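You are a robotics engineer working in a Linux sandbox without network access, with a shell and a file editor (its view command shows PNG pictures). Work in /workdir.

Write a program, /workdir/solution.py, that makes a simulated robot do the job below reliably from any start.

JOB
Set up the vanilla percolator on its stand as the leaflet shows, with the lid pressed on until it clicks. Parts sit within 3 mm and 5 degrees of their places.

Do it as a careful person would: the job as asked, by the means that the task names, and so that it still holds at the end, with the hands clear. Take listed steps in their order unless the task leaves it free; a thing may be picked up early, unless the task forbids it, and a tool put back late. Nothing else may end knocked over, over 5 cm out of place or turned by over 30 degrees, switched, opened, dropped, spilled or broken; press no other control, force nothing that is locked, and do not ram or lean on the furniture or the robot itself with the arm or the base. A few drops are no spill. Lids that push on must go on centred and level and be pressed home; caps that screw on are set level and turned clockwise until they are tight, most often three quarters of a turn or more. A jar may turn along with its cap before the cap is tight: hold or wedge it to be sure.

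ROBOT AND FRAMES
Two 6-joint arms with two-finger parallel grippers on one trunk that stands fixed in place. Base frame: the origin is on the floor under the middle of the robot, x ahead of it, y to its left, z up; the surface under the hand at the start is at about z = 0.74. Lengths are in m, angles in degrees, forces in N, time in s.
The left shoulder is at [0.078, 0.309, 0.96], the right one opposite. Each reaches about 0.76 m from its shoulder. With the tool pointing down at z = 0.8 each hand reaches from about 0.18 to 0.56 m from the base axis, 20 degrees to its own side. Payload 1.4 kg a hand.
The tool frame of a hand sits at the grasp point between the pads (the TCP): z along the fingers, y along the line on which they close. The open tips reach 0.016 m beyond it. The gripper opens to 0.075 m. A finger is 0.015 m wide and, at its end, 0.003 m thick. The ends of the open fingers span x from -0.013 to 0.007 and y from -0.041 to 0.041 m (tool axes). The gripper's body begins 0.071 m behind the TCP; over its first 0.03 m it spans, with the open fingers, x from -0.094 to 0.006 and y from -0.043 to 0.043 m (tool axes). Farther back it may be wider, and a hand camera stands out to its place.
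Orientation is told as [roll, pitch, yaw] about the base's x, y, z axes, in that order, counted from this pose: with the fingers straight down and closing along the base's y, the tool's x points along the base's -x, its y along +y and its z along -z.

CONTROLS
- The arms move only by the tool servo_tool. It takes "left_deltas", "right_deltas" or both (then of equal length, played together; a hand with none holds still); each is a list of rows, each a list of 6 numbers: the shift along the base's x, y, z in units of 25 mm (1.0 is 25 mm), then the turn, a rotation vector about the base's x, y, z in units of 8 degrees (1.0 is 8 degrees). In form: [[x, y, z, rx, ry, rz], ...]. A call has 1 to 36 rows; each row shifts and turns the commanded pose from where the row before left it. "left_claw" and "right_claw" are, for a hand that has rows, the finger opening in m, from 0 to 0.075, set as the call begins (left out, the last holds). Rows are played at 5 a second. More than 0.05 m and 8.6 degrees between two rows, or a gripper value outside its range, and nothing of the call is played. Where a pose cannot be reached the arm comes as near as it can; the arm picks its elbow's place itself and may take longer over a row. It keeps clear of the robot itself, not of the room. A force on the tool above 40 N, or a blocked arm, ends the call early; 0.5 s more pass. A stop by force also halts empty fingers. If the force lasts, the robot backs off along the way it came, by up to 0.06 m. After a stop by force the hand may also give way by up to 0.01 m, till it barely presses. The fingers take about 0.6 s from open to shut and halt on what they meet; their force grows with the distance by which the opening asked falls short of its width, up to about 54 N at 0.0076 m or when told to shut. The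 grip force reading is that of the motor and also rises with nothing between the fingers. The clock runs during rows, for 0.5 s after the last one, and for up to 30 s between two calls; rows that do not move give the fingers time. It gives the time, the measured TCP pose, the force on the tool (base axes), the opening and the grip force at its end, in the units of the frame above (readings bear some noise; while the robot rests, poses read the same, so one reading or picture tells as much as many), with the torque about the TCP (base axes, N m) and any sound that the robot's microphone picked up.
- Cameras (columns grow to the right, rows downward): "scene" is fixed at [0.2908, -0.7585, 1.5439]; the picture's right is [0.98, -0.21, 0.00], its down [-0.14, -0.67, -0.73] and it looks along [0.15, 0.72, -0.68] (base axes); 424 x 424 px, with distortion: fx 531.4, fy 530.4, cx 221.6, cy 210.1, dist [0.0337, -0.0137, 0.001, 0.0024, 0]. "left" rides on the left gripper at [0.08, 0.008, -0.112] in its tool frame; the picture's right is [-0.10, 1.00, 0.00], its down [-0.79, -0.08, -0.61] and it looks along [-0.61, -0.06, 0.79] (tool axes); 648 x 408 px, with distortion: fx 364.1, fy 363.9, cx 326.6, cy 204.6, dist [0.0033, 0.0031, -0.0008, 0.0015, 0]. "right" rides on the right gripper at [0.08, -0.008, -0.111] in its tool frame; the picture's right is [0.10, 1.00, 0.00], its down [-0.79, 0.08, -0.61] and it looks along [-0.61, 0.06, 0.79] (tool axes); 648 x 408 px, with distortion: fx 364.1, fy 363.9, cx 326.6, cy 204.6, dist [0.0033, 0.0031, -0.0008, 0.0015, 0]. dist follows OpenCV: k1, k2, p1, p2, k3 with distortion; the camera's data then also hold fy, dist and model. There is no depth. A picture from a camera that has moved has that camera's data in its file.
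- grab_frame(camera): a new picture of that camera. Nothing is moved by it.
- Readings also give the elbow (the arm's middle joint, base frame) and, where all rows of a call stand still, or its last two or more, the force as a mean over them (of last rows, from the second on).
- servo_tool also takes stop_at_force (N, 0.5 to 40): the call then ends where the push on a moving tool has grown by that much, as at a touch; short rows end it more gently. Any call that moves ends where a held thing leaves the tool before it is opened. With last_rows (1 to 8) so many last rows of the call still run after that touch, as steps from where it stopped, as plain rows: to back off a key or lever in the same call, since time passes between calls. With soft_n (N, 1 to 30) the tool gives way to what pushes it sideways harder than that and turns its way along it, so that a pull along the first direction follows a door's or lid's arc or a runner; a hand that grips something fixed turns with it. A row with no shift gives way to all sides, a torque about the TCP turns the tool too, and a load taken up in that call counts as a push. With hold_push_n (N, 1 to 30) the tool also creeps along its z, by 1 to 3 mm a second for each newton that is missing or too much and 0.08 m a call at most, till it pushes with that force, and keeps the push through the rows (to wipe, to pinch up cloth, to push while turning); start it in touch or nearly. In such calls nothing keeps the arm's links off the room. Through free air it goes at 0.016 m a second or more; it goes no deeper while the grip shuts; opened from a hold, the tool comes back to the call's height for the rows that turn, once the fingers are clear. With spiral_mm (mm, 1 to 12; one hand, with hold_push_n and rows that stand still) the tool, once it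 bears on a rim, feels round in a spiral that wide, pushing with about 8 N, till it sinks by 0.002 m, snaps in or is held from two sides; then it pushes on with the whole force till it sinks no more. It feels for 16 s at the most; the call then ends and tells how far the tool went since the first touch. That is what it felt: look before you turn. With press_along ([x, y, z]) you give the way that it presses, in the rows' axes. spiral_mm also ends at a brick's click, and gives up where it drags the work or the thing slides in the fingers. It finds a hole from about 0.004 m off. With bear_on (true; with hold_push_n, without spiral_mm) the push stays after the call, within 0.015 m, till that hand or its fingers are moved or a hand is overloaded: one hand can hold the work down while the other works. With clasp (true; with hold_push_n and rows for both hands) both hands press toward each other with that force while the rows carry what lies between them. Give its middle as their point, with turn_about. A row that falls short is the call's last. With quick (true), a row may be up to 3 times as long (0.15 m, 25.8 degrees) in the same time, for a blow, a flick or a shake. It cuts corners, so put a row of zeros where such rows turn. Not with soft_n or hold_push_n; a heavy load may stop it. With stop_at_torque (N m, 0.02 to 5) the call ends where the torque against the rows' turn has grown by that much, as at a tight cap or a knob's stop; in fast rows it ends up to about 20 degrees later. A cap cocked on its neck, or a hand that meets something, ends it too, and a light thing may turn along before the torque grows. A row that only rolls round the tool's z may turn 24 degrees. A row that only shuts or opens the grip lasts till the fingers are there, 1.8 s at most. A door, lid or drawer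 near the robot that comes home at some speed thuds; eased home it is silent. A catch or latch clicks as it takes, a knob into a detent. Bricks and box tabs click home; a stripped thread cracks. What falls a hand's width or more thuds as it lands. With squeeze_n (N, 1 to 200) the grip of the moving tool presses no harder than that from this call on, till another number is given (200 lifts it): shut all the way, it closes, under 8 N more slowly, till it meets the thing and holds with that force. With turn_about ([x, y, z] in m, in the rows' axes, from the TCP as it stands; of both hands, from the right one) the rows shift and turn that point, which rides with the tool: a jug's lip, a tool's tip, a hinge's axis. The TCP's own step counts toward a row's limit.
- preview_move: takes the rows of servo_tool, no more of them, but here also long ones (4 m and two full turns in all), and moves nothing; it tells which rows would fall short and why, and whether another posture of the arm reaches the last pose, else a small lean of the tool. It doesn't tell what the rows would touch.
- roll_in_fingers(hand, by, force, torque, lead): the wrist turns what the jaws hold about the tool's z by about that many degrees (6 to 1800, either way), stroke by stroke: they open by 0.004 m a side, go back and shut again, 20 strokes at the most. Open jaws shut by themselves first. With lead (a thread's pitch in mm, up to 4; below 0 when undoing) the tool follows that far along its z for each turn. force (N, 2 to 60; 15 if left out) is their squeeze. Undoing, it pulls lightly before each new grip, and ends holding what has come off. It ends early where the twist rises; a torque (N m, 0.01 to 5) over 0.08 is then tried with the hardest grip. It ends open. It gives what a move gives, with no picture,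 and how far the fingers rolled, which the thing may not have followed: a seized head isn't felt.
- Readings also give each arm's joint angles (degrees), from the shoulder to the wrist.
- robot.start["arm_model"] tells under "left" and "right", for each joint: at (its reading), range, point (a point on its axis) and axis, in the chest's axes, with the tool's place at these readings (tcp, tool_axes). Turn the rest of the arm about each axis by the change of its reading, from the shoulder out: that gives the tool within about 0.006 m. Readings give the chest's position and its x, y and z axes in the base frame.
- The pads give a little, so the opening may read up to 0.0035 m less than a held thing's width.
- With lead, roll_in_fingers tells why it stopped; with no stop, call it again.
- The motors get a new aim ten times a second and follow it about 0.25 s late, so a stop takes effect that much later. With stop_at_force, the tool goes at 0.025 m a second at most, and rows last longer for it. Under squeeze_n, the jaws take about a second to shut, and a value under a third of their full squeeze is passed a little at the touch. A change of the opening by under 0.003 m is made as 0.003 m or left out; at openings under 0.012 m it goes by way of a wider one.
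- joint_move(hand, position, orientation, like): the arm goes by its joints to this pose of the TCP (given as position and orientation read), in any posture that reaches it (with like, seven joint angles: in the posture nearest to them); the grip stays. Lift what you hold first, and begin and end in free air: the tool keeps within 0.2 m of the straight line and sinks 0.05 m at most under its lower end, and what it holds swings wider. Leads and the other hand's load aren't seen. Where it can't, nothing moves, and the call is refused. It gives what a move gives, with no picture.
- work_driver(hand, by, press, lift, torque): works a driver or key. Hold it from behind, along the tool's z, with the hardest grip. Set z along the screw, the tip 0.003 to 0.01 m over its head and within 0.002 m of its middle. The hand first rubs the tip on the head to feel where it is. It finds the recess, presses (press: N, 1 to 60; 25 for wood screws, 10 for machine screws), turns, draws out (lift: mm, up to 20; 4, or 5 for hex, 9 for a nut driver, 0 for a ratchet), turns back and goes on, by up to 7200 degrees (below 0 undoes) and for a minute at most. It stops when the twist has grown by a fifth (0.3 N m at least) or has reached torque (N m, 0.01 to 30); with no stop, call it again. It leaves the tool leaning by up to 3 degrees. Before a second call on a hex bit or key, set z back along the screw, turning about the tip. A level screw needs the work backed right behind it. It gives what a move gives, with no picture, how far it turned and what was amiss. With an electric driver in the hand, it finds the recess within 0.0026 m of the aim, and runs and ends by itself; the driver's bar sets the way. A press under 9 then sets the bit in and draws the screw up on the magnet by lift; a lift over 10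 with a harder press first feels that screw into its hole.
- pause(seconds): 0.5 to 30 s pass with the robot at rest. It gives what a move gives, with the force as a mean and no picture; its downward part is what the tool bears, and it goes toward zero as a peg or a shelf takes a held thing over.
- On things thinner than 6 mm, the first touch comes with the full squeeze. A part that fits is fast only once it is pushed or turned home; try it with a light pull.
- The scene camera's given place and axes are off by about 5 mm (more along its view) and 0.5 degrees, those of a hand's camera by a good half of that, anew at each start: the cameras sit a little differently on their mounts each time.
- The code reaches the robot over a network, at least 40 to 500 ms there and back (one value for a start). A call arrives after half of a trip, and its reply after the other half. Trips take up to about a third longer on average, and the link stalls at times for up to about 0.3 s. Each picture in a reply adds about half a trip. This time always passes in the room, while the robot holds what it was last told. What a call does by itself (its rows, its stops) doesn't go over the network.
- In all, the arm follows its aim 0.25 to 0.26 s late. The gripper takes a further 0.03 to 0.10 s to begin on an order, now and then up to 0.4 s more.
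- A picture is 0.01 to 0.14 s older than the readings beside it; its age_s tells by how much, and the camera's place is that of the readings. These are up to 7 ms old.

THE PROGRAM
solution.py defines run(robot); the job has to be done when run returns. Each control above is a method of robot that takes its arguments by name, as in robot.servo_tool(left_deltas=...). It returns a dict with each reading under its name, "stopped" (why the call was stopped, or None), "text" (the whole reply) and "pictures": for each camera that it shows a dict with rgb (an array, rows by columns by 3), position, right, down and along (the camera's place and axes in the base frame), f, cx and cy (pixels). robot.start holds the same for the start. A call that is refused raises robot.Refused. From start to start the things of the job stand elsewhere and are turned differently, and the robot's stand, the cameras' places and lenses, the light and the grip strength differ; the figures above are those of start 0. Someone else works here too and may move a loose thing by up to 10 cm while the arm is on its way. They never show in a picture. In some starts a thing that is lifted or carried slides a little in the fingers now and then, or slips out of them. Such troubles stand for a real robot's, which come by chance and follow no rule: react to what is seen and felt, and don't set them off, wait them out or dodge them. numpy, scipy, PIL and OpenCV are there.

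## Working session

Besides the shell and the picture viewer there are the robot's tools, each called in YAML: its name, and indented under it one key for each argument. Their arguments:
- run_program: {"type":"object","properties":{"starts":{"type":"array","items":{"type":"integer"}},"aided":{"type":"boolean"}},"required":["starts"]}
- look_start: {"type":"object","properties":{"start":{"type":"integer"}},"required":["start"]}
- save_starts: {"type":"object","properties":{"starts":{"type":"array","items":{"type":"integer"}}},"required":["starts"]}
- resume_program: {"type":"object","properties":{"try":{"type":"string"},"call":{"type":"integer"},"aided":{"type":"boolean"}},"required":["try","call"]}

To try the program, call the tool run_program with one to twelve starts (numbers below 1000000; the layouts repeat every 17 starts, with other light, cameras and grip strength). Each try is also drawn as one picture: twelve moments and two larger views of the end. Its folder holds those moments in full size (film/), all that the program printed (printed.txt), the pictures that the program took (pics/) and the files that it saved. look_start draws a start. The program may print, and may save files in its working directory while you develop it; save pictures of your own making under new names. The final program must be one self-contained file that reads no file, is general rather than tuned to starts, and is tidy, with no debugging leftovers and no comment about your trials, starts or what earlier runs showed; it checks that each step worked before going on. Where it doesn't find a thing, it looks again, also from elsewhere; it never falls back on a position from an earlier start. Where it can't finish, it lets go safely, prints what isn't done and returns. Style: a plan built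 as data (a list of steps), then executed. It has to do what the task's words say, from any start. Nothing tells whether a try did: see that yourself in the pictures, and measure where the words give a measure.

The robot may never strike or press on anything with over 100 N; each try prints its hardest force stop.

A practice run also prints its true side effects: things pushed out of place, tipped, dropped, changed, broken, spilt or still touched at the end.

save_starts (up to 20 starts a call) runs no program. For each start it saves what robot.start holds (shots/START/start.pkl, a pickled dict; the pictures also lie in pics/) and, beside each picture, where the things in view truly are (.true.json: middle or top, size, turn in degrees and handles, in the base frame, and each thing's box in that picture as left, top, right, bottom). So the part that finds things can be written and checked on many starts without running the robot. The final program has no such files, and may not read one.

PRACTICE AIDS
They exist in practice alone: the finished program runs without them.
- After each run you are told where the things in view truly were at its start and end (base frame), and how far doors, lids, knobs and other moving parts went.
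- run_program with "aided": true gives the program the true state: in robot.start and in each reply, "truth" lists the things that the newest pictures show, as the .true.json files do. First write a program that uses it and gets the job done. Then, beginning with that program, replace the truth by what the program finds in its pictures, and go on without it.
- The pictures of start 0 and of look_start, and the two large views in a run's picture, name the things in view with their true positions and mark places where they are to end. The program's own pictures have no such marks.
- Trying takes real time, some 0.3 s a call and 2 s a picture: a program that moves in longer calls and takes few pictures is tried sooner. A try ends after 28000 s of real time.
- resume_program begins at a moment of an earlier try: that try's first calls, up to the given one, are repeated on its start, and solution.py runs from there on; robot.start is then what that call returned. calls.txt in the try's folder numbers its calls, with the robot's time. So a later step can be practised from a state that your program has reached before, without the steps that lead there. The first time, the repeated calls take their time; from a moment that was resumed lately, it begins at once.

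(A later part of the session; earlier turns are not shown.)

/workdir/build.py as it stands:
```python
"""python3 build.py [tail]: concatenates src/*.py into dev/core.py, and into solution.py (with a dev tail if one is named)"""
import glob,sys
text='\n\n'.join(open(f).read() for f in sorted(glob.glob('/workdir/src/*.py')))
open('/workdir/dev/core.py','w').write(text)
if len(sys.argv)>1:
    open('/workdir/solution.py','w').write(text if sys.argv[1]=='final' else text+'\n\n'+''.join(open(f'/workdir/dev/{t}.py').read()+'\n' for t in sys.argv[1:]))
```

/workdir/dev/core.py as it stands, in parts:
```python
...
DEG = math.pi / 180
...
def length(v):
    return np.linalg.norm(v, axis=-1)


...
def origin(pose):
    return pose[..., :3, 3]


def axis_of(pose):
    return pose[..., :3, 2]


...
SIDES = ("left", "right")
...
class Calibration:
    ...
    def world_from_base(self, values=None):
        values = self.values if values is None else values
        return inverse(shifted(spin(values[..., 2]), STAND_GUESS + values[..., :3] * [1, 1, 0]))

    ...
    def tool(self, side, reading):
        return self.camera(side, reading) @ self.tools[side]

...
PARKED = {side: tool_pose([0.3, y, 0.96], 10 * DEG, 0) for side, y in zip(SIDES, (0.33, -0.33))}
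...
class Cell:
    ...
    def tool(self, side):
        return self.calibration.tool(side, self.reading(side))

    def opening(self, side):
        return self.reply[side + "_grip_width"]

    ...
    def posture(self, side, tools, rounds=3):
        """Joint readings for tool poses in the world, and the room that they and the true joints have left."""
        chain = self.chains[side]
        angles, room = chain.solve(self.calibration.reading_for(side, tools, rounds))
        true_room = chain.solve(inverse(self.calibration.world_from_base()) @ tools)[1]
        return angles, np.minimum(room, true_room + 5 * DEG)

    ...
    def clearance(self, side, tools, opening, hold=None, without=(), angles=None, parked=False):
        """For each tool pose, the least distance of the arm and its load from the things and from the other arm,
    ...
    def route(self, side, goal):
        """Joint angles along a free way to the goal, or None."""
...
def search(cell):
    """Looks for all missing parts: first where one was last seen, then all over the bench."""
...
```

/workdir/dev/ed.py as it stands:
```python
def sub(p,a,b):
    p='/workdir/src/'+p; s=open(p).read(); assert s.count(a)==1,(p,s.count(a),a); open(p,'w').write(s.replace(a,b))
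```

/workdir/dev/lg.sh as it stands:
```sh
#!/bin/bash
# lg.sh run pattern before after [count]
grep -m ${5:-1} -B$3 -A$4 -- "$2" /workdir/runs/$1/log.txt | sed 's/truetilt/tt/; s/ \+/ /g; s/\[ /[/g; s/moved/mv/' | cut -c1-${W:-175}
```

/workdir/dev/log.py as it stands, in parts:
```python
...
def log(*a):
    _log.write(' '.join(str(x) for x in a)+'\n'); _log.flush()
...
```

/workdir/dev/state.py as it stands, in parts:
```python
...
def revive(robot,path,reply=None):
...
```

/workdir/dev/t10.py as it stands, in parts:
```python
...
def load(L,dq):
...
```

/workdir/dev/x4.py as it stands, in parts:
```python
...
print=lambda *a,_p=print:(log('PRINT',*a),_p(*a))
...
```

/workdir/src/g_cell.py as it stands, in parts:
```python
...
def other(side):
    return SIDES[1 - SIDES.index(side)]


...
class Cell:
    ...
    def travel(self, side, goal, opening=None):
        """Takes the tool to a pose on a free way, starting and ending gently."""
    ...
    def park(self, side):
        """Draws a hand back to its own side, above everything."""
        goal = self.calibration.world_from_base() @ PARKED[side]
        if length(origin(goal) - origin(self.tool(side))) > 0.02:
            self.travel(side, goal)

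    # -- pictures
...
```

run_program:
  starts: [102,104,105,106,110,111,112,114,115,116,117,118]
  aided: true

```text
start 102: the program ran to its end; ended at 185 s after 67 calls; force stops 0; side effects: none; picture: runs/025_start102/film.png
truly, at the start (base frame, m): receiving beaker middle [0.451, 0.122, 0.776], turned 178.0 degrees; bridge plate middle [0.59, 0.16, 0.76], turned -90.0 degrees; percolator body middle [0.41, 0.236, 0.793], turned 57.0 degrees; stemmed sieve middle [0.363, -0.121, 0.784], turned 8.0 degrees; vanilla basket middle [0.445, -0.334, 0.78], turned 131.0 degrees; spreader disc middle [0.641, 0.0, 0.754], turned 124.0 degrees; percolator lid middle [0.542, -0.32, 0.776], turned 77.0 degrees; tape dispenser middle [0.3, -0.6, 0.936], turned 90.0 degrees; cheesecloth middle [0.58, 0.459, 0.768], its own corners [[0.564, 0.44, 0.749], [0.523, 0.351, 0.744], [0.556, 0.523, 0.77], [0.62, 0.607, 0.741]], 21% lying open; packing slip middle [0.37, -0.87, 0.9], turned 90.0 degrees
truly, at the end (base frame, m): receiving beaker middle [0.511, -0.04, 0.792], turned 146.0 degrees; bridge plate middle [0.59, 0.16, 0.76], turned -90.0 degrees; percolator body middle [0.41, 0.236, 0.793], turned 57.0 degrees; stemmed sieve middle [0.363, -0.121, 0.784], turned 8.0 degrees; vanilla basket middle [0.445, -0.334, 0.78], turned 131.0 degrees; spreader disc middle [0.641, 0.0, 0.754], turned 124.0 degrees; percolator lid middle [0.542, -0.32, 0.776], turned 77.0 degrees; tape dispenser middle [0.3, -0.6, 0.936], turned 90.0 degrees; stapler middle [0.51, -0.61, 0.916], turned 80.0 degrees; stapler arm middle [0.51, -0.609, 0.941], turned to -0.0 degrees (shut 0.0, open 9.0); cheesecloth middle [0.58, 0.459, 0.768], its own corners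 [[0.564, 0.44, 0.749], [0.523, 0.351, 0.744], [0.556, 0.523, 0.77], [0.62, 0.607, 0.741]], 21% lying open; percolator stand middle [0.51, -0.04, 0.799], turned -90.0 degrees; percolator board middle [0.53, -0.04, 0.76], turned -90.0 degrees
truly, parts that move: stapler arm turns from 0 (shut) to 9 (open) degrees: -0 at the start, -0 to -0 on the way, -0 at the end
Trying to stand the beaker in the ring: the beaker has been moved.
Trying to put the bridge plate on the pins: the right hand has no free way.
Trying to put the bridge plate on the pins: the right hand has no free way.
Trying to put the bridge plate on the pins: the right hand has no free way.
Trying to put the bridge plate on the pins: the right hand has no free way.
Trying to put the bridge plate on the pins: the right hand has no free way.
Trying to put the bridge plate on the pins: the right hand has no free way.
Trying to put the bridge plate on the pins: the right hand has no free way.
LEFT ['put the bridge plate on the pins'] 285 64

start 104: the program ran to its end; ended at 501 s after 281 calls; force stops 0; side effects: none; picture: runs/025_start104/film.png
truly, at the start (base frame, m): receiving beaker middle [0.399, 0.129, 0.776], turned 25.0 degrees; bridge plate middle [0.59, 0.21, 0.76], turned -90.0 degrees; percolator body middle [0.382, 0.243, 0.785], turned 157.0 degrees; stemmed sieve middle [0.401, -0.092, 0.789], turned -166.0 degrees; vanilla basket middle [0.341, -0.283, 0.761], turned 89.0 degrees; spreader disc middle [0.661, 0.121, 0.754], turned -172.0 degrees; percolator lid middle [0.472, -0.262, 0.776], turned -63.0 degrees; tape dispenser middle [0.3, -0.55, 0.936], turned 90.0 degrees; stapler arm middle [0.51, -0.559, 0.941], turned to -0.0 degrees (shut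 0.0, open 9.0); stapler middle [0.51, -0.56, 0.916], turned 80.0 degrees; packing slip middle [0.37, -0.82, 0.9], turned 90.0 degrees; cheesecloth middle [0.58, 0.509, 0.768], its own corners [[0.564, 0.49, 0.749], [0.523, 0.401, 0.744], [0.556, 0.573, 0.77], [0.62, 0.657, 0.741]], 21% lying open
truly, at the end (base frame, m): receiving beaker middle [0.511, 0.011, 0.792], turned 31.0 degrees; bridge plate middle [0.51, 0.009, 0.839], turned -90.0 degrees; percolator body middle [0.51, 0.009, 0.859], turned 129.0 degrees; percolator lid middle [0.51, 0.009, 0.922], turned -39.0 degrees; tape dispenser middle [0.3, -0.55, 0.936], turned 90.0 degrees; stapler middle [0.51, -0.56, 0.916], turned 80.0 degrees; stapler arm middle [0.51, -0.559, 0.941], turned to -0.0 degrees (shut 0.0, open 9.0); cheesecloth middle [0.58, 0.509, 0.768], its own corners [[0.564, 0.49, 0.749], [0.523, 0.401, 0.744], [0.556, 0.573, 0.77], [0.62, 0.657, 0.741]], 21% lying open; percolator stand middle [0.51, 0.01, 0.799], turned -90.0 degrees; percolator board middle [0.53, 0.01, 0.76], turned -90.0 degrees
truly, parts that move: stapler arm turns from 0 (shut) to 9 (open) degrees: -0 at the start, -0 to -0 on the way, -0 at the end
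DONE [] 682 51

start 105: the program ran to its end; ended at 553 s after 306 calls; force stops 0; side effects: none; picture: runs/025_start105/film.png
truly, at the start (base frame, m): receiving beaker middle [0.375, 0.049, 0.773], turned -174.0 degrees; bridge plate middle [0.59, 0.06, 0.76], turned -90.0 degrees; percolator body middle [0.501, 0.261, 0.767], turned -162.0 degrees; stemmed sieve middle [0.413, -0.282, 0.789], turned 104.0 degrees; vanilla basket middle [0.542, -0.385, 0.78], turned -118.0 degrees; spreader disc middle [0.592, -0.262, 0.76], turned -108.0 degrees; percolator lid middle [0.647, -0.424, 0.776], turned 34.0 degrees; tape dispenser middle [0.3, -0.7, 0.936], turned 90.0 degrees; stapler middle [0.51, -0.71, 0.916], turned 80.0 degrees; stapler arm middle [0.51, -0.709, 0.941], turned to -0.0 degrees (shut 0.0, open 9.0); cheesecloth middle [0.581, 0.359, 0.767], its own corners [[0.564, 0.341, 0.749], [0.528, 0.252, 0.741], [0.557, 0.423, 0.77], [0.62, 0.507, 0.741]], 21% lying open
truly, at the end (base frame, m): receiving beaker middle [0.51, -0.14, 0.792], turned 136.0 degrees; bridge plate middle [0.51, -0.14, 0.839], turned -90.0 degrees; percolator body middle [0.51, -0.141, 0.859], turned 5.0 degrees; percolator lid middle [0.51, -0.141, 0.922], turned 75.0 degrees; cheesecloth middle [0.581, 0.359, 0.767], its own corners [[0.564, 0.341, 0.749], [0.527, 0.253, 0.741], [0.557, 0.424, 0.77], [0.62, 0.507, 0.741]], 21% lying open; percolator stand middle [0.51, -0.14, 0.799], turned -90.0 degrees; percolator board middle [0.53, -0.14, 0.76], turned -90.0 degrees; tape dispenser middle [0.3, -0.7, 0.936], turned 90.0 degrees; stapler middle [0.51, -0.71, 0.916], turned 80.0 degrees; stapler arm middle [0.51, -0.709, 0.941],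 turned to -0.0 degrees (shut 0.0, open 9.0)
truly, parts that move: stapler arm turns from 0 (shut) to 9 (open) degrees: -0 at the start, -0 to -0 on the way, -0 at the end
Trying to slide the basket over the stem: the basket slipped out of the fingers.
DONE [] 717 41

start 106: the program ran to its end; ended at 713 s after 325 calls; force stops 0; side effects: none; picture: runs/025_start106/film.png
truly, at the start (base frame, m): receiving beaker middle [0.397, 0.077, 0.776], turned 32.0 degrees; bridge plate middle [0.59, 0.11, 0.76], turned -90.0 degrees; percolator body middle [0.349, 0.161, 0.767], turned -96.0 degrees; stemmed sieve middle [0.415, -0.184, 0.789], turned 66.0 degrees; vanilla basket middle [0.414, -0.462, 0.762], turned 8.0 degrees; spreader disc middle [0.646, -0.07, 0.754], turned -147.0 degrees; percolator lid middle [0.602, -0.343, 0.776], turned 39.0 degrees; percolator stand middle [0.51, -0.09, 0.799], turned -90.0 degrees; cheesecloth middle [0.58, 0.409, 0.768], its own corners [[0.564, 0.39, 0.749], [0.523, 0.301, 0.744], [0.556, 0.473, 0.77], [0.62, 0.557, 0.741]], 21% lying open; percolator board middle [0.53, -0.09, 0.76], turned -90.0 degrees; tape dispenser middle [0.3, -0.65, 0.936], turned 90.0 degrees
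truly, at the end (base frame, m): receiving beaker middle [0.51, -0.091, 0.792], turned -6.0 degrees; bridge plate middle [0.511, -0.09, 0.839], turned -90.0 degrees; percolator body middle [0.511, -0.09, 0.859], turned 156.0 degrees; percolator lid middle [0.511, -0.09, 0.922], turned 59.0 degrees; tape dispenser middle [0.3, -0.65, 0.936], turned 90.0 degrees; cheesecloth middle [0.58, 0.409, 0.768], its own corners [[0.564, 0.39, 0.749], [0.523, 0.301, 0.744], [0.556, 0.473, 0.77], [0.62, 0.557, 0.741]], 21% lying open; percolator stand middle [0.51, -0.09, 0.799], turned -90.0 degrees; stapler middle [0.51, -0.66, 0.916], turned 80.0 degrees; stapler arm middle [0.51, -0.659, 0.941], turned to -0.0 degrees (shut 0.0, open 9.0); percolator board middle [0.53, -0.09, 0.76], turned -90.0 degrees
truly, parts that move: stapler arm turns from 0 (shut) to 9 (open) degrees: -0 at the start, -0 to -0 on the way, -0 at the end
DONE [] 833 46

start 110: the program ran to its end; ended at 502 s after 296 calls; force stops 0; side effects: none; picture: runs/025_start110/film.png
truly, at the start (base frame, m): receiving beaker middle [0.425, 0.294, 0.773], turned 149.0 degrees; bridge plate middle [0.59, 0.16, 0.76], turned -90.0 degrees; percolator body middle [0.484, 0.089, 0.793], turned -114.0 degrees; stemmed sieve middle [0.41, -0.001, 0.789], turned 95.0 degrees; vanilla basket middle [0.401, -0.283, 0.78], turned -138.0 degrees; spreader disc middle [0.55, -0.155, 0.754], turned -80.0 degrees; percolator lid middle [0.544, -0.224, 0.776], turned 89.0 degrees; tape dispenser middle [0.3, -0.6, 0.936], turned 90.0 degrees; stapler arm middle [0.51, -0.609, 0.941], turned to -0.0 degrees (shut 0.0, open 9.0); stapler middle [0.51, -0.61, 0.916], turned 80.0 degrees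; cheesecloth middle [0.58, 0.459, 0.768], its own corners [[0.564, 0.44, 0.749], [0.523, 0.351, 0.744], [0.556, 0.523, 0.77], [0.62, 0.607, 0.741]], 21% lying open; packing slip middle [0.37, -0.87, 0.9], turned 90.0 degrees
truly, at the end (base frame, m): receiving beaker middle [0.511, -0.04, 0.792], turned 59.0 degrees; bridge plate middle [0.51, -0.04, 0.839], turned -90.0 degrees; percolator body middle [0.51, -0.041, 0.859], turned -126.0 degrees; percolator lid middle [0.51, -0.041, 0.922], turned 114.0 degrees; tape dispenser middle [0.3, -0.6, 0.936], turned 90.0 degrees; stapler middle [0.51, -0.61, 0.916], turned 80.0 degrees; stapler arm middle [0.51, -0.609, 0.941], turned to -0.0 degrees (shut 0.0, open 9.0); cheesecloth middle [0.58, 0.459, 0.768], its own corners [[0.564, 0.44, 0.749], [0.523, 0.351, 0.744], [0.556, 0.523, 0.77], [0.62, 0.607, 0.741]], 21% lying open; percolator stand middle [0.51, -0.04, 0.799], turned -90.0 degrees; percolator board middle [0.53, -0.04, 0.76], turned -90.0 degrees
truly, parts that move: stapler arm turns from 0 (shut) to 9 (open) degrees: -0 at the start, -0 to -0 on the way, -0 at the end
DONE [] 631 41

start 111: the program ran to its end; ended at 589 s after 300 calls; force stops 0; side effects: none; picture: runs/025_start111/film.png
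truly, at the start (base frame, m): receiving beaker middle [0.482, 0.062, 0.776], turned -166.0 degrees; bridge plate middle [0.59, 0.11, 0.76], turned -90.0 degrees; percolator body middle [0.358, 0.218, 0.785], turned -131.0 degrees; stemmed sieve middle [0.374, -0.087, 0.786], turned -3.0 degrees; vanilla basket middle [0.48, -0.296, 0.78], turned -19.0 degrees; percolator lid middle [0.608, -0.364, 0.776], turned 73.0 degrees; tape dispenser middle [0.3, -0.65, 0.936], turned 90.0 degrees; stapler middle [0.51, -0.66, 0.916], turned 80.0 degrees; stapler arm middle [0.51, -0.659, 0.941], turned to -0.0 degrees (shut 0.0, open 9.0); cheesecloth middle [0.58, 0.409, 0.768], its own corners [[0.564, 0.39, 0.749], [0.523, 0.301, 0.744], [0.556, 0.473, 0.77], [0.62, 0.557, 0.741]], 21% lying open; packing slip middle [0.37, -0.92, 0.9], turned 90.0 degrees
truly, at the end (base frame, m): receiving beaker middle [0.51, -0.089, 0.792], turned -157.0 degrees; bridge plate middle [0.51, -0.09, 0.839], turned -90.0 degrees; percolator body middle [0.511, -0.09, 0.859], turned 153.0 degrees; percolator lid middle [0.511, -0.09, 0.922], turned 112.0 degrees; cheesecloth middle [0.58, 0.409, 0.768], its own corners [[0.564, 0.39, 0.749], [0.523, 0.301, 0.744], [0.556, 0.473, 0.77], [0.62, 0.557, 0.741]], 21% lying open; percolator stand middle [0.51, -0.09, 0.799], turned -90.0 degrees; stapler middle [0.51, -0.66, 0.916], turned 80.0 degrees; stapler arm middle [0.51, -0.659, 0.941], turned to -0.0 degrees (shut 0.0, open 9.0); percolator board middle [0.53, -0.09, 0.76], turned -90.0 degrees
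truly, parts that move: stapler arm turns from 0 (shut) to 9 (open) degrees: -0 at the start, -0 to -0 on the way, -0 at the end
Trying to stand the beaker in the ring: the beaker has been moved.
DONE [] 713 42

start 112: the program ran to its end; ended at 583 s after 303 calls; force stops 0; side effects: none; picture: runs/025_start112/film.png
truly, at the start (base frame, m): receiving beaker middle [0.489, 0.046, 0.776], turned -90.0 degrees; bridge plate middle [0.59, 0.06, 0.76], turned -90.0 degrees; percolator body middle [0.426, 0.258, 0.767], turned 167.0 degrees; stemmed sieve middle [0.423, -0.306, 0.789], turned -140.0 degrees; vanilla basket middle [0.413, -0.397, 0.78], turned 80.0 degrees; spreader disc middle [0.621, -0.273, 0.754], turned 71.0 degrees; percolator lid middle [0.618, -0.419, 0.776], turned 123.0 degrees; tape dispenser middle [0.3, -0.7, 0.936], turned 90.0 degrees; cheesecloth middle [0.58, 0.359, 0.768], its own corners [[0.564, 0.34, 0.749], [0.523, 0.251, 0.744], [0.556, 0.423, 0.77], [0.62, 0.507, 0.741]], 21% lying open; stapler arm middle [0.51, -0.709, 0.941], turned to -0.0 degrees (shut 0.0, open 9.0); stapler middle [0.51, -0.71, 0.916], turned 80.0 degrees
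truly, at the end (base frame, m): receiving beaker middle [0.509, -0.14, 0.792], turned -123.0 degrees; bridge plate middle [0.51, -0.14, 0.839], turned -90.0 degrees; percolator body middle [0.511, -0.14, 0.859], turned -19.0 degrees; percolator lid middle [0.511, -0.14, 0.922], turned 153.0 degrees; cheesecloth middle [0.58, 0.359, 0.768], its own corners [[0.564, 0.34, 0.749], [0.523, 0.251, 0.744], [0.556, 0.423, 0.77], [0.62, 0.507, 0.741]], 21% lying open; percolator stand middle [0.51, -0.14, 0.799], turned -90.0 degrees; percolator board middle [0.53, -0.14, 0.76], turned -90.0 degrees; tape dispenser middle [0.3, -0.7, 0.936], turned 90.0 degrees; stapler middle [0.51, -0.71, 0.916], turned 80.0 degrees; stapler arm middle [0.51, -0.709, 0.941], turned to -0.0 degrees (shut 0.0, open 9.0)
truly, parts that move: stapler arm turns from 0 (shut) to 9 (open) degrees: -0 at the start, -0 to -0 on the way, -0 at the end
Trying to stand the beaker in the ring: the beaker has been moved.
DONE [] 725 42

start 114: the program ran to its end; ended at 544 s after 273 calls; force stops 0; side effects: none; picture: runs/025_start114/film.png
truly, at the start (base frame, m): receiving beaker middle [0.375, -0.003, 0.773], turned 139.0 degrees; bridge plate middle [0.59, 0.06, 0.76], turned -90.0 degrees; percolator body middle [0.404, 0.112, 0.793], turned -115.0 degrees; stemmed sieve middle [0.366, -0.22, 0.781], turned 121.0 degrees; vanilla basket middle [0.46, -0.352, 0.78], turned -114.0 degrees; spreader disc middle [0.531, -0.254, 0.754], turned 9.0 degrees; percolator lid middle [0.604, -0.373, 0.776], turned -147.0 degrees; percolator stand middle [0.51, -0.14, 0.799], turned -90.0 degrees; percolator board middle [0.53, -0.14, 0.76], turned -90.0 degrees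; tape dispenser middle [0.3, -0.7, 0.936], turned 90.0 degrees; stapler arm middle [0.51, -0.709, 0.941], turned to -0.0 degrees (shut 0.0, open 9.0)
truly, at the end (base frame, m): receiving beaker middle [0.509, -0.141, 0.792], turned 145.0 degrees; bridge plate middle [0.51, -0.14, 0.839], turned -90.0 degrees; percolator body middle [0.511, -0.14, 0.859], turned -147.0 degrees; percolator lid middle [0.511, -0.14, 0.922], turned -125.0 degrees; cheesecloth middle [0.58, 0.359, 0.768], its own corners [[0.564, 0.34, 0.749], [0.523, 0.251, 0.744], [0.556, 0.423, 0.77], [0.62, 0.507, 0.741]], 21% lying open; percolator stand middle [0.51, -0.14, 0.799], turned -90.0 degrees; percolator board middle [0.53, -0.14, 0.76], turned -90.0 degrees; tape dispenser middle [0.3, -0.7, 0.936], turned 90.0 degrees; stapler middle [0.51, -0.71, 0.916], turned 80.0 degrees; stapler arm middle [0.51, -0.709, 0.941], turned to -0.0 degrees (shut 0.0, open 9.0)
truly, parts that move: stapler arm turns from 0 (shut) to 9 (open) degrees: -0 at the start, -0 to -0 on the way, -0 at the end
DONE [] 689 40

start 115: the program ran to its end; ended at 613 s after 316 calls; force stops 0; side effects: none; picture: runs/025_start115/film.png
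truly, at the start (base frame, m): receiving beaker middle [0.456, 0.294, 0.773], turned -32.0 degrees; bridge plate middle [0.59, 0.16, 0.76], turned -90.0 degrees; percolator body middle [0.445, 0.136, 0.793], turned -57.0 degrees; stemmed sieve middle [0.407, 0.044, 0.789], turned 153.0 degrees; vanilla basket middle [0.434, -0.404, 0.761], turned -4.0 degrees; spreader disc middle [0.507, -0.162, 0.754], turned -116.0 degrees; percolator lid middle [0.601, -0.326, 0.776], turned -159.0 degrees; tape dispenser middle [0.3, -0.6, 0.936], turned 90.0 degrees; stapler middle [0.51, -0.61, 0.916], turned 80.0 degrees; stapler arm middle [0.51, -0.609, 0.941], turned to -0.0 degrees (shut 0.0, open 9.0); cheesecloth middle [0.58, 0.459, 0.768], its own corners [[0.564, 0.44, 0.749], [0.523, 0.351, 0.744], [0.556, 0.523, 0.77], [0.62, 0.607, 0.741]], 21% lying open
truly, at the end (base frame, m): receiving beaker middle [0.51, -0.039, 0.792], turned -124.0 degrees; bridge plate middle [0.511, -0.04, 0.839], turned -90.0 degrees; percolator body middle [0.511, -0.041, 0.859], turned -75.0 degrees; percolator lid middle [0.511, -0.041, 0.922], turned -124.0 degrees; tape dispenser middle [0.3, -0.6, 0.936], turned 90.0 degrees; stapler middle [0.51, -0.61, 0.916], turned 80.0 degrees; stapler arm middle [0.51, -0.609, 0.941], turned to -0.0 degrees (shut 0.0, open 9.0); cheesecloth middle [0.58, 0.459, 0.768], its own corners [[0.564, 0.44, 0.749], [0.523, 0.351, 0.744], [0.556, 0.523, 0.77], [0.62, 0.607, 0.741]], 21% lying open; percolator stand middle [0.51, -0.04, 0.799], turned -90.0 degrees; percolator board middle [0.53, -0.04, 0.76], turned -90.0 degrees
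truly, parts that move: stapler arm turns from 0 (shut) to 9 (open) degrees: -0 at the start, -0 to -0 on the way, -0 at the end
DONE [] 757 45

start 116: the program ran to its end; ended at 754 s after 380 calls; force stops 0; side effects: none; picture: runs/025_start116/film.png
truly, at the start (base frame, m): receiving beaker middle [0.508, 0.057, 0.776], turned -109.0 degrees; bridge plate middle [0.64, 0.06, 0.76], turned -90.0 degrees; percolator body middle [0.523, 0.164, 0.793], turned 24.0 degrees; stemmed sieve middle [0.467, -0.102, 0.789], turned 0.0 degrees; vanilla basket middle [0.53, -0.506, 0.761], turned 162.0 degrees; spreader disc middle [0.704, -0.177, 0.754], turned -124.0 degrees; percolator lid middle [0.533, -0.373, 0.776], turned 92.0 degrees; percolator stand middle [0.56, -0.14, 0.799], turned -90.0 degrees; percolator board middle [0.58, -0.14, 0.76], turned -90.0 degrees; cheesecloth middle [0.63, 0.359, 0.768], its own corners [[0.614, 0.34, 0.749], [0.573, 0.251, 0.744], [0.606, 0.423, 0.77], [0.67, 0.507, 0.741]], 21% lying open; tape dispenser middle [0.35, -0.7, 0.936], turned 90.0 degrees
truly, at the end (base frame, m): receiving beaker middle [0.561, -0.139, 0.792], turned -98.0 degrees; bridge plate middle [0.56, -0.14, 0.839], turned -90.0 degrees; percolator body middle [0.561, -0.14, 0.859], turned -19.0 degrees; percolator lid middle [0.561, -0.14, 0.922], turned 117.0 degrees; percolator stand middle [0.56, -0.14, 0.799], turned -90.0 degrees; tape dispenser middle [0.35, -0.7, 0.936], turned 90.0 degrees; cheesecloth middle [0.63, 0.359, 0.768], its own corners [[0.614, 0.34, 0.749], [0.573, 0.251, 0.744], [0.606, 0.423, 0.77], [0.67, 0.507, 0.741]], 21% lying open; percolator board middle [0.58, -0.14, 0.76], turned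 -90.0 degrees; stapler middle [0.56, -0.71, 0.916], turned 80.0 degrees
truly, parts that move: stapler arm turns from 0 (shut) to 9 (open) degrees: -0 at the start, -0 to -0 on the way, -0 at the end
DONE [] 879 52

start 117: the program ran to its end; ended at 527 s after 299 calls; force stops 0; side effects: none; picture: runs/025_start117/film.png
truly, at the start (base frame, m): receiving beaker middle [0.438, 0.068, 0.776], turned 76.0 degrees; bridge plate middle [0.59, 0.11, 0.76], turned -90.0 degrees; percolator body middle [0.406, 0.193, 0.793], turned -173.0 degrees; stemmed sieve middle [0.477, -0.21, 0.789], turned 76.0 degrees; vanilla basket middle [0.515, -0.288, 0.78], turned 5.0 degrees; spreader disc middle [0.656, -0.155, 0.754], turned -95.0 degrees; percolator lid middle [0.44, -0.428, 0.774], turned -171.0 degrees; tape dispenser middle [0.3, -0.65, 0.936], turned 90.0 degrees; stapler middle [0.51, -0.66, 0.916], turned 80.0 degrees; stapler arm middle [0.51, -0.659, 0.941], turned to -0.0 degrees (shut 0.0, open 9.0); cheesecloth middle [0.58, 0.409, 0.768], its own corners [[0.564, 0.39, 0.749], [0.523, 0.301, 0.744], [0.556, 0.473, 0.77], [0.62, 0.557, 0.741]], 21% lying open; packing slip middle [0.37, -0.92, 0.9], turned 90.0 degrees
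truly, at the end (base frame, m): receiving beaker middle [0.511, -0.09, 0.792], turned 43.0 degrees; bridge plate middle [0.51, -0.09, 0.839], turned -90.0 degrees; percolator body middle [0.51, -0.09, 0.859], turned 154.0 degrees; percolator lid middle [0.51, -0.09, 0.922], turned -115.0 degrees; tape dispenser middle [0.3, -0.65, 0.936], turned 90.0 degrees; cheesecloth middle [0.58, 0.409, 0.768], its own corners [[0.564, 0.39, 0.749], [0.523, 0.301, 0.744], [0.556, 0.473, 0.77], [0.62, 0.557, 0.741]], 21% lying open; percolator stand middle [0.51, -0.09, 0.799], turned -90.0 degrees; stapler middle [0.51, -0.66, 0.916], turned 80.0 degrees; percolator board middle [0.53, -0.09, 0.76], turned -90.0 degrees; stapler arm middle [0.51, -0.659, 0.941], turned to -0.0 degrees (shut 0.0, open 9.0)
truly, parts that move: stapler arm turns from 0 (shut) to 9 (open) degrees: -0 at the start, -0 to -0 on the way, -0 at the end
DONE [] 650 39

start 118: the program ran to its end; ended at 561 s after 326 calls; force stops 0; side effects: none; picture: runs/025_start118/film.png
truly, at the start (base frame, m): receiving beaker middle [0.431, 0.073, 0.776], turned 150.0 degrees; bridge plate middle [0.59, 0.11, 0.76], turned -90.0 degrees; percolator body middle [0.499, 0.218, 0.793], turned -142.0 degrees; stemmed sieve middle [0.439, -0.228, 0.789], turned -111.0 degrees; vanilla basket middle [0.445, -0.397, 0.78], turned 47.0 degrees; spreader disc middle [0.605, -0.028, 0.754], turned -99.0 degrees; percolator lid middle [0.626, -0.262, 0.776], turned -144.0 degrees; percolator stand middle [0.51, -0.09, 0.799], turned -90.0 degrees; cheesecloth middle [0.58, 0.409, 0.768], its own corners [[0.564, 0.39, 0.749], [0.523, 0.301, 0.744], [0.556, 0.473, 0.77], [0.62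, 0.557, 0.741]], 21% lying open; percolator board middle [0.53, -0.09, 0.76], turned -90.0 degrees; tape dispenser middle [0.3, -0.65, 0.936], turned 90.0 degrees
truly, at the end (base frame, m): receiving beaker middle [0.511, -0.09, 0.792], turned 161.0 degrees; bridge plate middle [0.51, -0.09, 0.839], turned -90.0 degrees; percolator body middle [0.51, -0.091, 0.859], turned -175.0 degrees; percolator lid middle [0.51, -0.091, 0.922], turned -123.0 degrees; tape dispenser middle [0.3, -0.65, 0.936], turned 90.0 degrees; cheesecloth middle [0.58, 0.409, 0.768], its own corners [[0.564, 0.39, 0.749], [0.523, 0.301, 0.744], [0.556, 0.473, 0.77], [0.62, 0.557, 0.741]], 21% lying open; percolator stand middle [0.51, -0.09, 0.799], turned -90.0 degrees; stapler middle [0.51, -0.66, 0.916], turned 80.0 degrees; stapler arm middle [0.51, -0.659, 0.941], turned to -0.0 degrees (shut 0.0, open 9.0); percolator board middle [0.53, -0.09, 0.76], turned -90.0 degrees
truly, parts that move: stapler arm turns from 0 (shut) to 9 (open) degrees: -0 at the start, -0 to -0 on the way, -0 at the end
Trying to stand the beaker in the ring: the beaker slipped out of the fingers.
Trying to lower the sieve into the body: the sieve has been moved.
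DONE [] 718 44
```

```bash
cd /workdir; W=150 dev/lg.sh 025_start102 "no free way" 14 3 1; ls runs/025_start102/state*
```

```text
 #53 sight_load beaker q0.56 m[94 56]/[144 113] [0.8 1.7 39.4] tilt 0.3 mv [1.0 1.6 0.3] 0.4deg ERR [-0.3 0.5 1.2] tt 2
#54 t132 l hover n3 beaker [1.8 -0.4 31.4] tilt 0.3 lag [0.0 2.1 0.7] F [-5.6, 4.5, -0.7] w47.2 
#55 t133 l settle n3 beaker [1.0 0.1 29.1] tilt 0.2 lag [0.6 2.3 0.0] F [0.9, 0.1, 0.7] w47.2 
#56 t134 l hover n3 beaker [1.3 -0.8 26.4] tilt 0.4 lag [0.8 1.5 2.2] F [0.5, 0.6, -0.1] w47.2 
#57 t136 l settle n3 beaker [-0.6 0.7 22.5] tilt 0.2 lag [-0.1 2.2 -0.0] F [0.2, -0.2, -0.2] w47.2 
 #59 sight_load beaker q0.60 m[98 60]/[145 112] [-0.6 0.5 22.3] tilt 0.4 mv [-0.2 -0.3 -0.1] 0.3deg ERR [-0.4 1.4 1.1] tt 2
#60 t138 l sink n3 beaker [0.5 -0.7 16.9] tilt 0.1 lag [1.1 1.0 2.8] F [2.8, -0.8, 1.0] w47.2 
#61 t139 l sink n3 beaker [0.6 -0.6 16.7] tilt 0.1 lag [1.4 0.8 4.0] F [0.4, -0.6, 2.0] w47.2 
#62 t141 l grip n4 [-0.3 0.2 65.5] lag [1.0 0.9 3.8] F [-0.2, 0.3, 0.8] w61.2 
#63 t143 l run n10 [-11.9 18.0 100.8] lag [-0.0 -0.9 -4.2] F [3.1, -2.9, -0.3] w61.2 
 #65 sight_rest beaker q0.66 m[100 86]/[140 133] [1.7 -1.0 16.1] tilt 1.7 mv [1.1 -0.4 -0.2] 1.6deg ERR [0.1 -0.6 -0.1] tt 0
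===== put the bridge plate on the pins
move plate left a38 cost 1.3
-- take
TROUBLE the right hand has no free way
PRINT Trying to put the bridge plate on the pins: the right hand has no free way.
===== put the bridge plate on the pins
move plate left a38 cost 1.3
runs/025_start102/state_26.pkl
runs/025_start102/state_35.pkl
runs/025_start102/state_65.pkl
```

```bash
cd /workdir/dev && export OMP_NUM_THREADS=1 OPENBLAS_NUM_THREADS=1 && cat state.py && grep -E " r travel" ../runs/025_start102/log.txt | tail -3 | cut -c1-120 && cat > t35.py <<'E'
from t10 import *
np.set_printoptions(precision=1,suppress=True,linewidth=200)
c=revive(R,'/workdir/runs/025_start102/state_65.pkl',{'a':1})
import io
f=open('/workdir/runs/025_start102/rec.pkl','rb'); n=0
while True:
    name,k,r=pickle.load(f)
    if name!='grab_frame': c.reply=r
    if n==65: break
    n+=1
for s in SIDES:
    T=c.tool(s); a,room=c.posture(s,T[None]); print(s,origin(T)*1e3,axis_of(T),a[0]/DEG,room/DEG,c.reply[s+'_joint angles'],'gap',c.clearance(s,T[None],c.opening(s))*1e3)
    goal=c.calibration.world_from_base()@PARKED[s]
    print(' park gap',c.clearance(s,goal[None],c.opening(s))*1e3,c.posture(s,goal[None])[0][0]/DEG,'route',c.route(s,goal) is not None)
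print({k:origin(p)*1e3 for k,p in c.places.items()})
print(c.chains['right'].limits.T/DEG)
E
python3 t35.py
```

```text
def state_of(c):
    return dict(cal={k:v for k,v in c.calibration.__dict__.items() if k!='chains'},chains={s:ch.__dict__ for s,ch in c.chains.items()},aims=c.aims,trims=c.trims,places=c.places,seated=c.seated,last_seen=c.last_seen,sounds=c.sounds,
        holds={s:h and h.__dict__ for s,h in c.holds.items()},fv={s:len(v) for s,v in c.finger_views.items()})
def revive(robot,path,reply=None):
    import pickle; d=pickle.load(open(path,'rb')); c=Cell.__new__(Cell); c.robot=robot; c.reply=reply or robot.start; c.sounds=[]; c.wary=False; c.mishaps=[]
    c.chains={s:Chain.__new__(Chain) for s in SIDES}
    for s in SIDES: c.chains[s].__dict__.update(d['chains'][s])
    c.calibration=Calibration.__new__(Calibration); c.calibration.__dict__.update(d['cal'],chains=c.chains)
    c.aims,c.trims,c.places,c.seated,c.last_seen=d['aims'],d['trims'],d['places'],d['seated'],d.get('last_seen',{}); c.sounds=d.get('sounds',[])
    c.holds={s:h and Hold(**h) for s,h in d['holds'].items()}; c.finger_views={s:[None]*4 for s in SIDES}
    return c
#14 t30 r travel n17 [-209.2 -289.8 211.9] lag [ 2.2 0.6 -0.2] F [1.7, 0.4, 0.7] w75.0 
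#51 t129 r travel n26 [-167.4  30.7 106.1] lag [ 0.1 -1.1 0.3] F [-1.8, -1.2, 0.7] w75.0 
#67 t185 r travel n20 [-210.3 -289.9 210.5] lag [-0.1 0.5 -1.5] F [0.3, -0.5, -1.5] w75.0 
left [-12.   17.8 100.7] [ 0.2 -0.4 -0.9] [ 33.8  52.3  60.8  41.3  76.4 -22.6] [17.5] [33.8, 52.4, 0.0, 60.6, 41.4, 76.4, -22.7] gap [9.4]
 park gap [30.] [ -6.2  -4.2 112.8  63.1  89.1  -6.6] route True
right [-167.9   29.7  107.4] [ 0.8 -0.1 -0.6] [ 57.1  22.2 117.6  14.6 134.5  52.4] [43.5] [57.1, 22.0, 0.0, 117.7, 14.6, 134.5, 52.3] gap [9.4]
 park gap [30.] [ -6.8  -2.  111.   65.   88.2  -7. ] route False
{'plate': array([ 80.1, 200.3,   7.2]), 'basket': array([ -64.8, -294.5,    0.8]), 'disc': array([131.7,  40. ,  -0.1]), 'lid': array([  32.3, -280.5,   -0.2]), 'sieve': array([-138.8,  -81.1,   -4. ]), 'body': array([-100.1,  276.1,   -0.1]), 'beaker': array([ 1.7, -1. , 16.1])}
[[-148.  -88.    2.  -88.    2. -118.]
 [ 173.  118.  175.   88.  178.  118.]]
```

```bash
cd /workdir/dev && export OMP_NUM_THREADS=1 OPENBLAS_NUM_THREADS=1 && python3 - <<'E'
from ed import sub
sub('g_cell.py','''        """Draws a hand back to its own side, above everything."""
        goal = self.calibration.world_from_base() @ PARKED[side]
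        if length(origin(goal) - origin(self.tool(side))) > 0.02:
            self.travel(side, goal)
''','''        """Draws a hand back to its own side, above everything. If it is hemmed in, the other hand goes first."""
        goals = {hand: self.calibration.world_from_base() @ PARKED[hand] for hand in SIDES}
        if length(origin(goals[side]) - origin(self.tool(side))) > 0.02:
            if self.route(side, goals[side]) is None:
                self.travel(other(side), goals[other(side)])
            self.travel(side, goals[side])
''')
E
cd .. && python3 build.py state rec log x4 && cat > dev/t36.py <<'E'
"""per try: margins that matter: max force, least fit quality, counts"""
import glob,re,sys,numpy as np
for f in sorted(sum((glob.glob(f'/workdir/runs/{p}*/log.txt') for p in sys.argv[1:]),[])):
    L=open(f).read().splitlines(); step=''; F=(0,''); q=(1,''); e=(0,''); sinks={}
    for l in L:
        if l.startswith('====='): step=l[6:]
        m=re.search(r'^#(\d+) t\d+ \w (\w+) .* F \[(.*?)\]',l)
        if m:
            v=np.array(m.group(3).split(','),float)
            if m.group(2)!='push' and v[2]>F[0]: F=(v[2],'#'+m.group(1)+m.group(2))
            if m.group(2)=='back_out': sinks[step[:18]]=sinks.get(step[:18],0)+1
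        m=re.search(r'#(\d+) (\w+) (\w+) q([\d.]+)',l)
        if m and m.group(2)!='recall':
            if float(m.group(4))<q[0]: q=(float(m.group(4)),'#%s %s %s'%m.group(1,2,3))
            k=re.search(r'ERR \[(.*?)\]',l)
            if k and float(m.group(4))>.38:
                d=np.linalg.norm(np.array(k.group(1).split(),float))
                if d>e[0]: e=(round(d,1),'#%s %s %s'%m.group(1,2,3))
    print(f.split('/')[-2][4:],'Fz %.0f %s | q %.2f %s | err %.1f %s'%(*F,*q,*e),sinks or '')
E
python3 dev/t36.py 022 025; python3 dev/t33.py 025 | cut -c5-32 | tr '\n' ';'
```

```text
start86 Fz 4 #312press_lid | q 0.18 #226 views sieve | err 2.1 #208 sight_load basket 
start87 Fz 3 #296settle | q 0.42 #208 views sieve | err 2.2 #208 views sieve 
start88 Fz 4 #293press_lid | q 0.06 #208 views sieve | err 14.3 #61 sight_load beaker 
start89 Fz 4 #328press_lid | q 0.18 #221 views sieve | err 4.0 #175 sight_rest basket 
start90 Fz 4 #50sink | q 0.00 #212 views sieve | err 3.8 #233 sight_load disc 
start91 Fz 3 #274travel | q 0.20 #195 views sieve | err 1.8 #76 sight_load plate 
start92 Fz 3 #175settle | q 0.08 #187 views sieve | err 1.5 #252 sight_load lid 
start95 Fz 3 #92sink | q 0.10 #251 views sieve | err 4.1 #74 sight_load plate 
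start96 Fz 3 #262press_lid | q 0.16 #185 views sieve | err 2.7 #38 sight_load beaker 
start99 Fz 3 #390press_lid | q 0.12 #310 views sieve | err 4.1 #219 sight_rest sieve 
start102 Fz 2 #61sink | q 0.56 #53 sight_load beaker | err 1.8 #59 sight_load beaker 
start104 Fz 3 #268press_lid | q 0.36 #185 views sieve | err 2.8 #204 sight_rest basket 
start105 Fz 3 #244sink | q 0.15 #212 views sieve | err 14.9 #50 sight_load beaker 
start106 Fz 4 #107sink | q 0.17 #230 views sieve | err 3.7 #125 sight_load body 
start110 Fz 4 #282press_lid | q 0.00 #207 sight_rest disc | err 2.4 #66 sight_rest plate 
start111 Fz 2 #272hover | q 0.11 #210 views sieve | err 3.8 #88 sight_load plate 
start112 Fz 8 #289press_lid | q 0.08 #210 views sieve | err 1.8 #127 sight_load body 
start114 Fz 3 #126take | q 0.13 #179 views sieve | err 13.0 #202 sight_load disc 
start115 Fz 6 #302press_lid | q 0.18 #220 views sieve | err 2.4 #172 sight_rest basket 
start116 Fz 4 #365settle | q 0.24 #285 views sieve | err 3.6 #235 sight_load basket 
start117 Fz 4 #285press_lid | q 0.25 #203 views sieve | err 2.0 #41 sight_load beaker 
start118 Fz 3 #267sink | q 0.22 #226 views sieve | err 1.8 #245 sight_rest disc 
start104 l 20 Fz  16.5 -0,1 ;start105 r 20 Fz  16.9 0,-0 ;start106 r 20 Fz  15.3 0,1 1;start110 r 20 Fz  16.6 -1,1 ;start111 r 16 Fz  13.7 1,-2 ;start112 r 20 Fz  18.8 1,-0 ;start114 r 20 Fz  18.2 -0,-0;start115 r 20 Fz  18.2 -2,1 ;start116 r 16 Fz  12.9 1,-2 ;start117 r 20 Fz  18.0 -1,2 ;start118 r 16 Fz  11.7 -0,0 ;
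```

```bash
cd /workdir && W=150 dev/lg.sh 025_start105 "#50 sight_load" 9 7 1 | grep -v settle; echo; W=150 dev/lg.sh 025_start114 "#202 sight_load" 5 8 1| grep -v settle; echo;  W=150 dev/lg.sh 025_start110 "#207 sight_rest" 3 3 1
```

```text
 #39 sight_load beaker q0.43 m[65]/[141] [-130.2 187.3 30.3] tilt 15.2 mv [-0.5 -0.2 -0.1] 0.1deg ERR [-0.5 0.7 1.2] tt 15
#40 t100 r travel n28 beaker [-5.2 -1.2 43.1] tilt 0.5 lag [-4.9 -0.8 0.2] F [-2.2, -0.5, -0.1] w45.8 
#42 t107 l travel n23 [-32.8 169.9 84.2] lag [0.4 2.1 1.5] F [-1.5, 1.1, 1.0] w75.0 
 #44 sight_load beaker q0.54 m[70 74]/[143 112] [0.8 -1.4 32.8] tilt 2.2 mv [1.2 -0.7 -5.7] 2.4deg ERR [-0.2 0.1 -1.4] tt 3
#45 t110 r hover n3 beaker [0.7 -0.1 30.6] tilt 0.4 lag [-3.3 -0.5 1.1] F [-1.5, -1.6, 0.3] w45.8 
#46 t111 r hover n3 beaker [1.3 -0.2 26.5] tilt 0.4 lag [-2.6 -0.5 2.1] F [1.1, 0.5, 0.0] w45.8 
 #50 sight_load beaker q0.60 m[57 67]/[108 87] [1.5 0.6 10.3] tilt 1.4 mv [0.3 0.9 -13.8] 1.4deg ERR [0.1 0.1 -14.9] tt 1
#55 t120 r sink n3 beaker [-0.6 0.0 16.9] tilt 0.1 lag [-1.8 -0.4 2.1] F [1.1, 0.9, 0.6] w45.8 
#56 t122 r sink n3 beaker [-0.9 -0.9 14.3] tilt 0.2 lag [-2.2 -1.2 0.9] F [-1.0, -1.2, -0.7] w45.8 
#57 t123 r grip n4 [-2.7 -1.4 83.2] lag [-2.2 -1.3 1.0] F [-1.1, -0.9, -0.1] w59.8 

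 #197 sight_rest disc q0.77 m[84]/[99] [22.2 -113.5 -0.7] tilt 0.9 mv [0.8 0.7 -0.2] 0.1deg ERR [1.1 0.4 -0.7] tt 0
#198 t392 r take n3 [13.8 -117.1 19.5] lag [-1.7 0.5 4.2] F [-1.2, -0.3, 1.5] w39.5 
#200 t396 r grip n4 [15.4 -116.9 17.5] lag [-0.0 0.4 4.0] F [-0.5, 0.7, 0.3] w22.4 
#201 t398 r take n10 disc [19.8 -113.1 31.3] tilt 0.3 lag [-3.0 1.6 -2.1] F [2.8, -0.5, -3.5] w22.4 
 #202 sight_load disc q0.66 m[66]/[90] [7.0 -114.2 28.9] tilt 10.8 mv [-12.8 -1.0 -2.4] 10.9deg ERR [-12.8 0.8 -2.2] tt 1
#203 t406 r travel n28 disc [-1.2 0.2 206.3] tilt 0.4 lag [-2.3 0.2 2.1] F [-2.0, -0.4, 0.2] w22.4 
#205 t412 l travel n22 [-33.5 172.4 273.1] lag [-0.8 1.0 -0.1] F [-3.5, 1.2, -1.8] w74.9 
 #207 views sieve q0.65 m[16 21]/[23 24] [1.4 0.6 100.1] tilt 0.5 mv [-0.2 0.1 -0.1] 0.3deg ERR [0.1 0.6 0.2] tt 0
 #207 sight_load disc q0.68 m[53 62]/[89 70] [15.8 1.1 208.3] tilt 9.9 mv [13.5 -0.4 5.6] 9.6deg ERR [-0.3 0.1 0.3] tt 11
#208 t417 r hover n11 disc [0.6 2.2 191.1] tilt 0.4 lag [-2.2 1.8 2.1] F [-4.4, -2.7, -1.6] w22.4 
#210 t419 r hover n3 disc [2.5 0.9 189.1] tilt 0.4 lag [-0.6 1.7 5.1] F [-0.5, 0.4, 1.2] w22.4 

#204 t348 r settle n3 [39.9 -126.9 29.3] lag [1.7 0.9 1.7] F [1.8, 0.4, 0.0] w39.6 
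#205 t349 r settle n3 [37.5 -126.7 28.7] lag [-0.8 1.1 -2.0] F [-8.3, -1.1, 0.4] w39.6 
#206 t350 r settle n3 [40.3 -127.7 32.9] lag [0.0 0.1 -1.3] F [0.9, -0.4, 0.5] w39.6 
 #207 sight_rest disc q0.00 m[0]/[0] [40.2 -115.0 -0.5] tilt 0.4 mv [0.0 0.0 0.0] 0.0deg ERR [0.2 -0.0 -0.5] tt 0
#208 t352 r take n3 [42.3 -120.5 27.8] lag [1.8 0.6 5.5] F [5.7, -0.5, -0.7] w39.6 
#209 t353 r settle n3 [39.2 -121.0 19.9] lag [0.4 -0.3 4.8] F [-3.2, -0.9, 0.7] w39.6 
#210 t355 r grip n4 [40.2 -119.9 20.4] lag [1.4 0.8 5.3] F [-0.3, 0.1, 1.4] w22.5 
```

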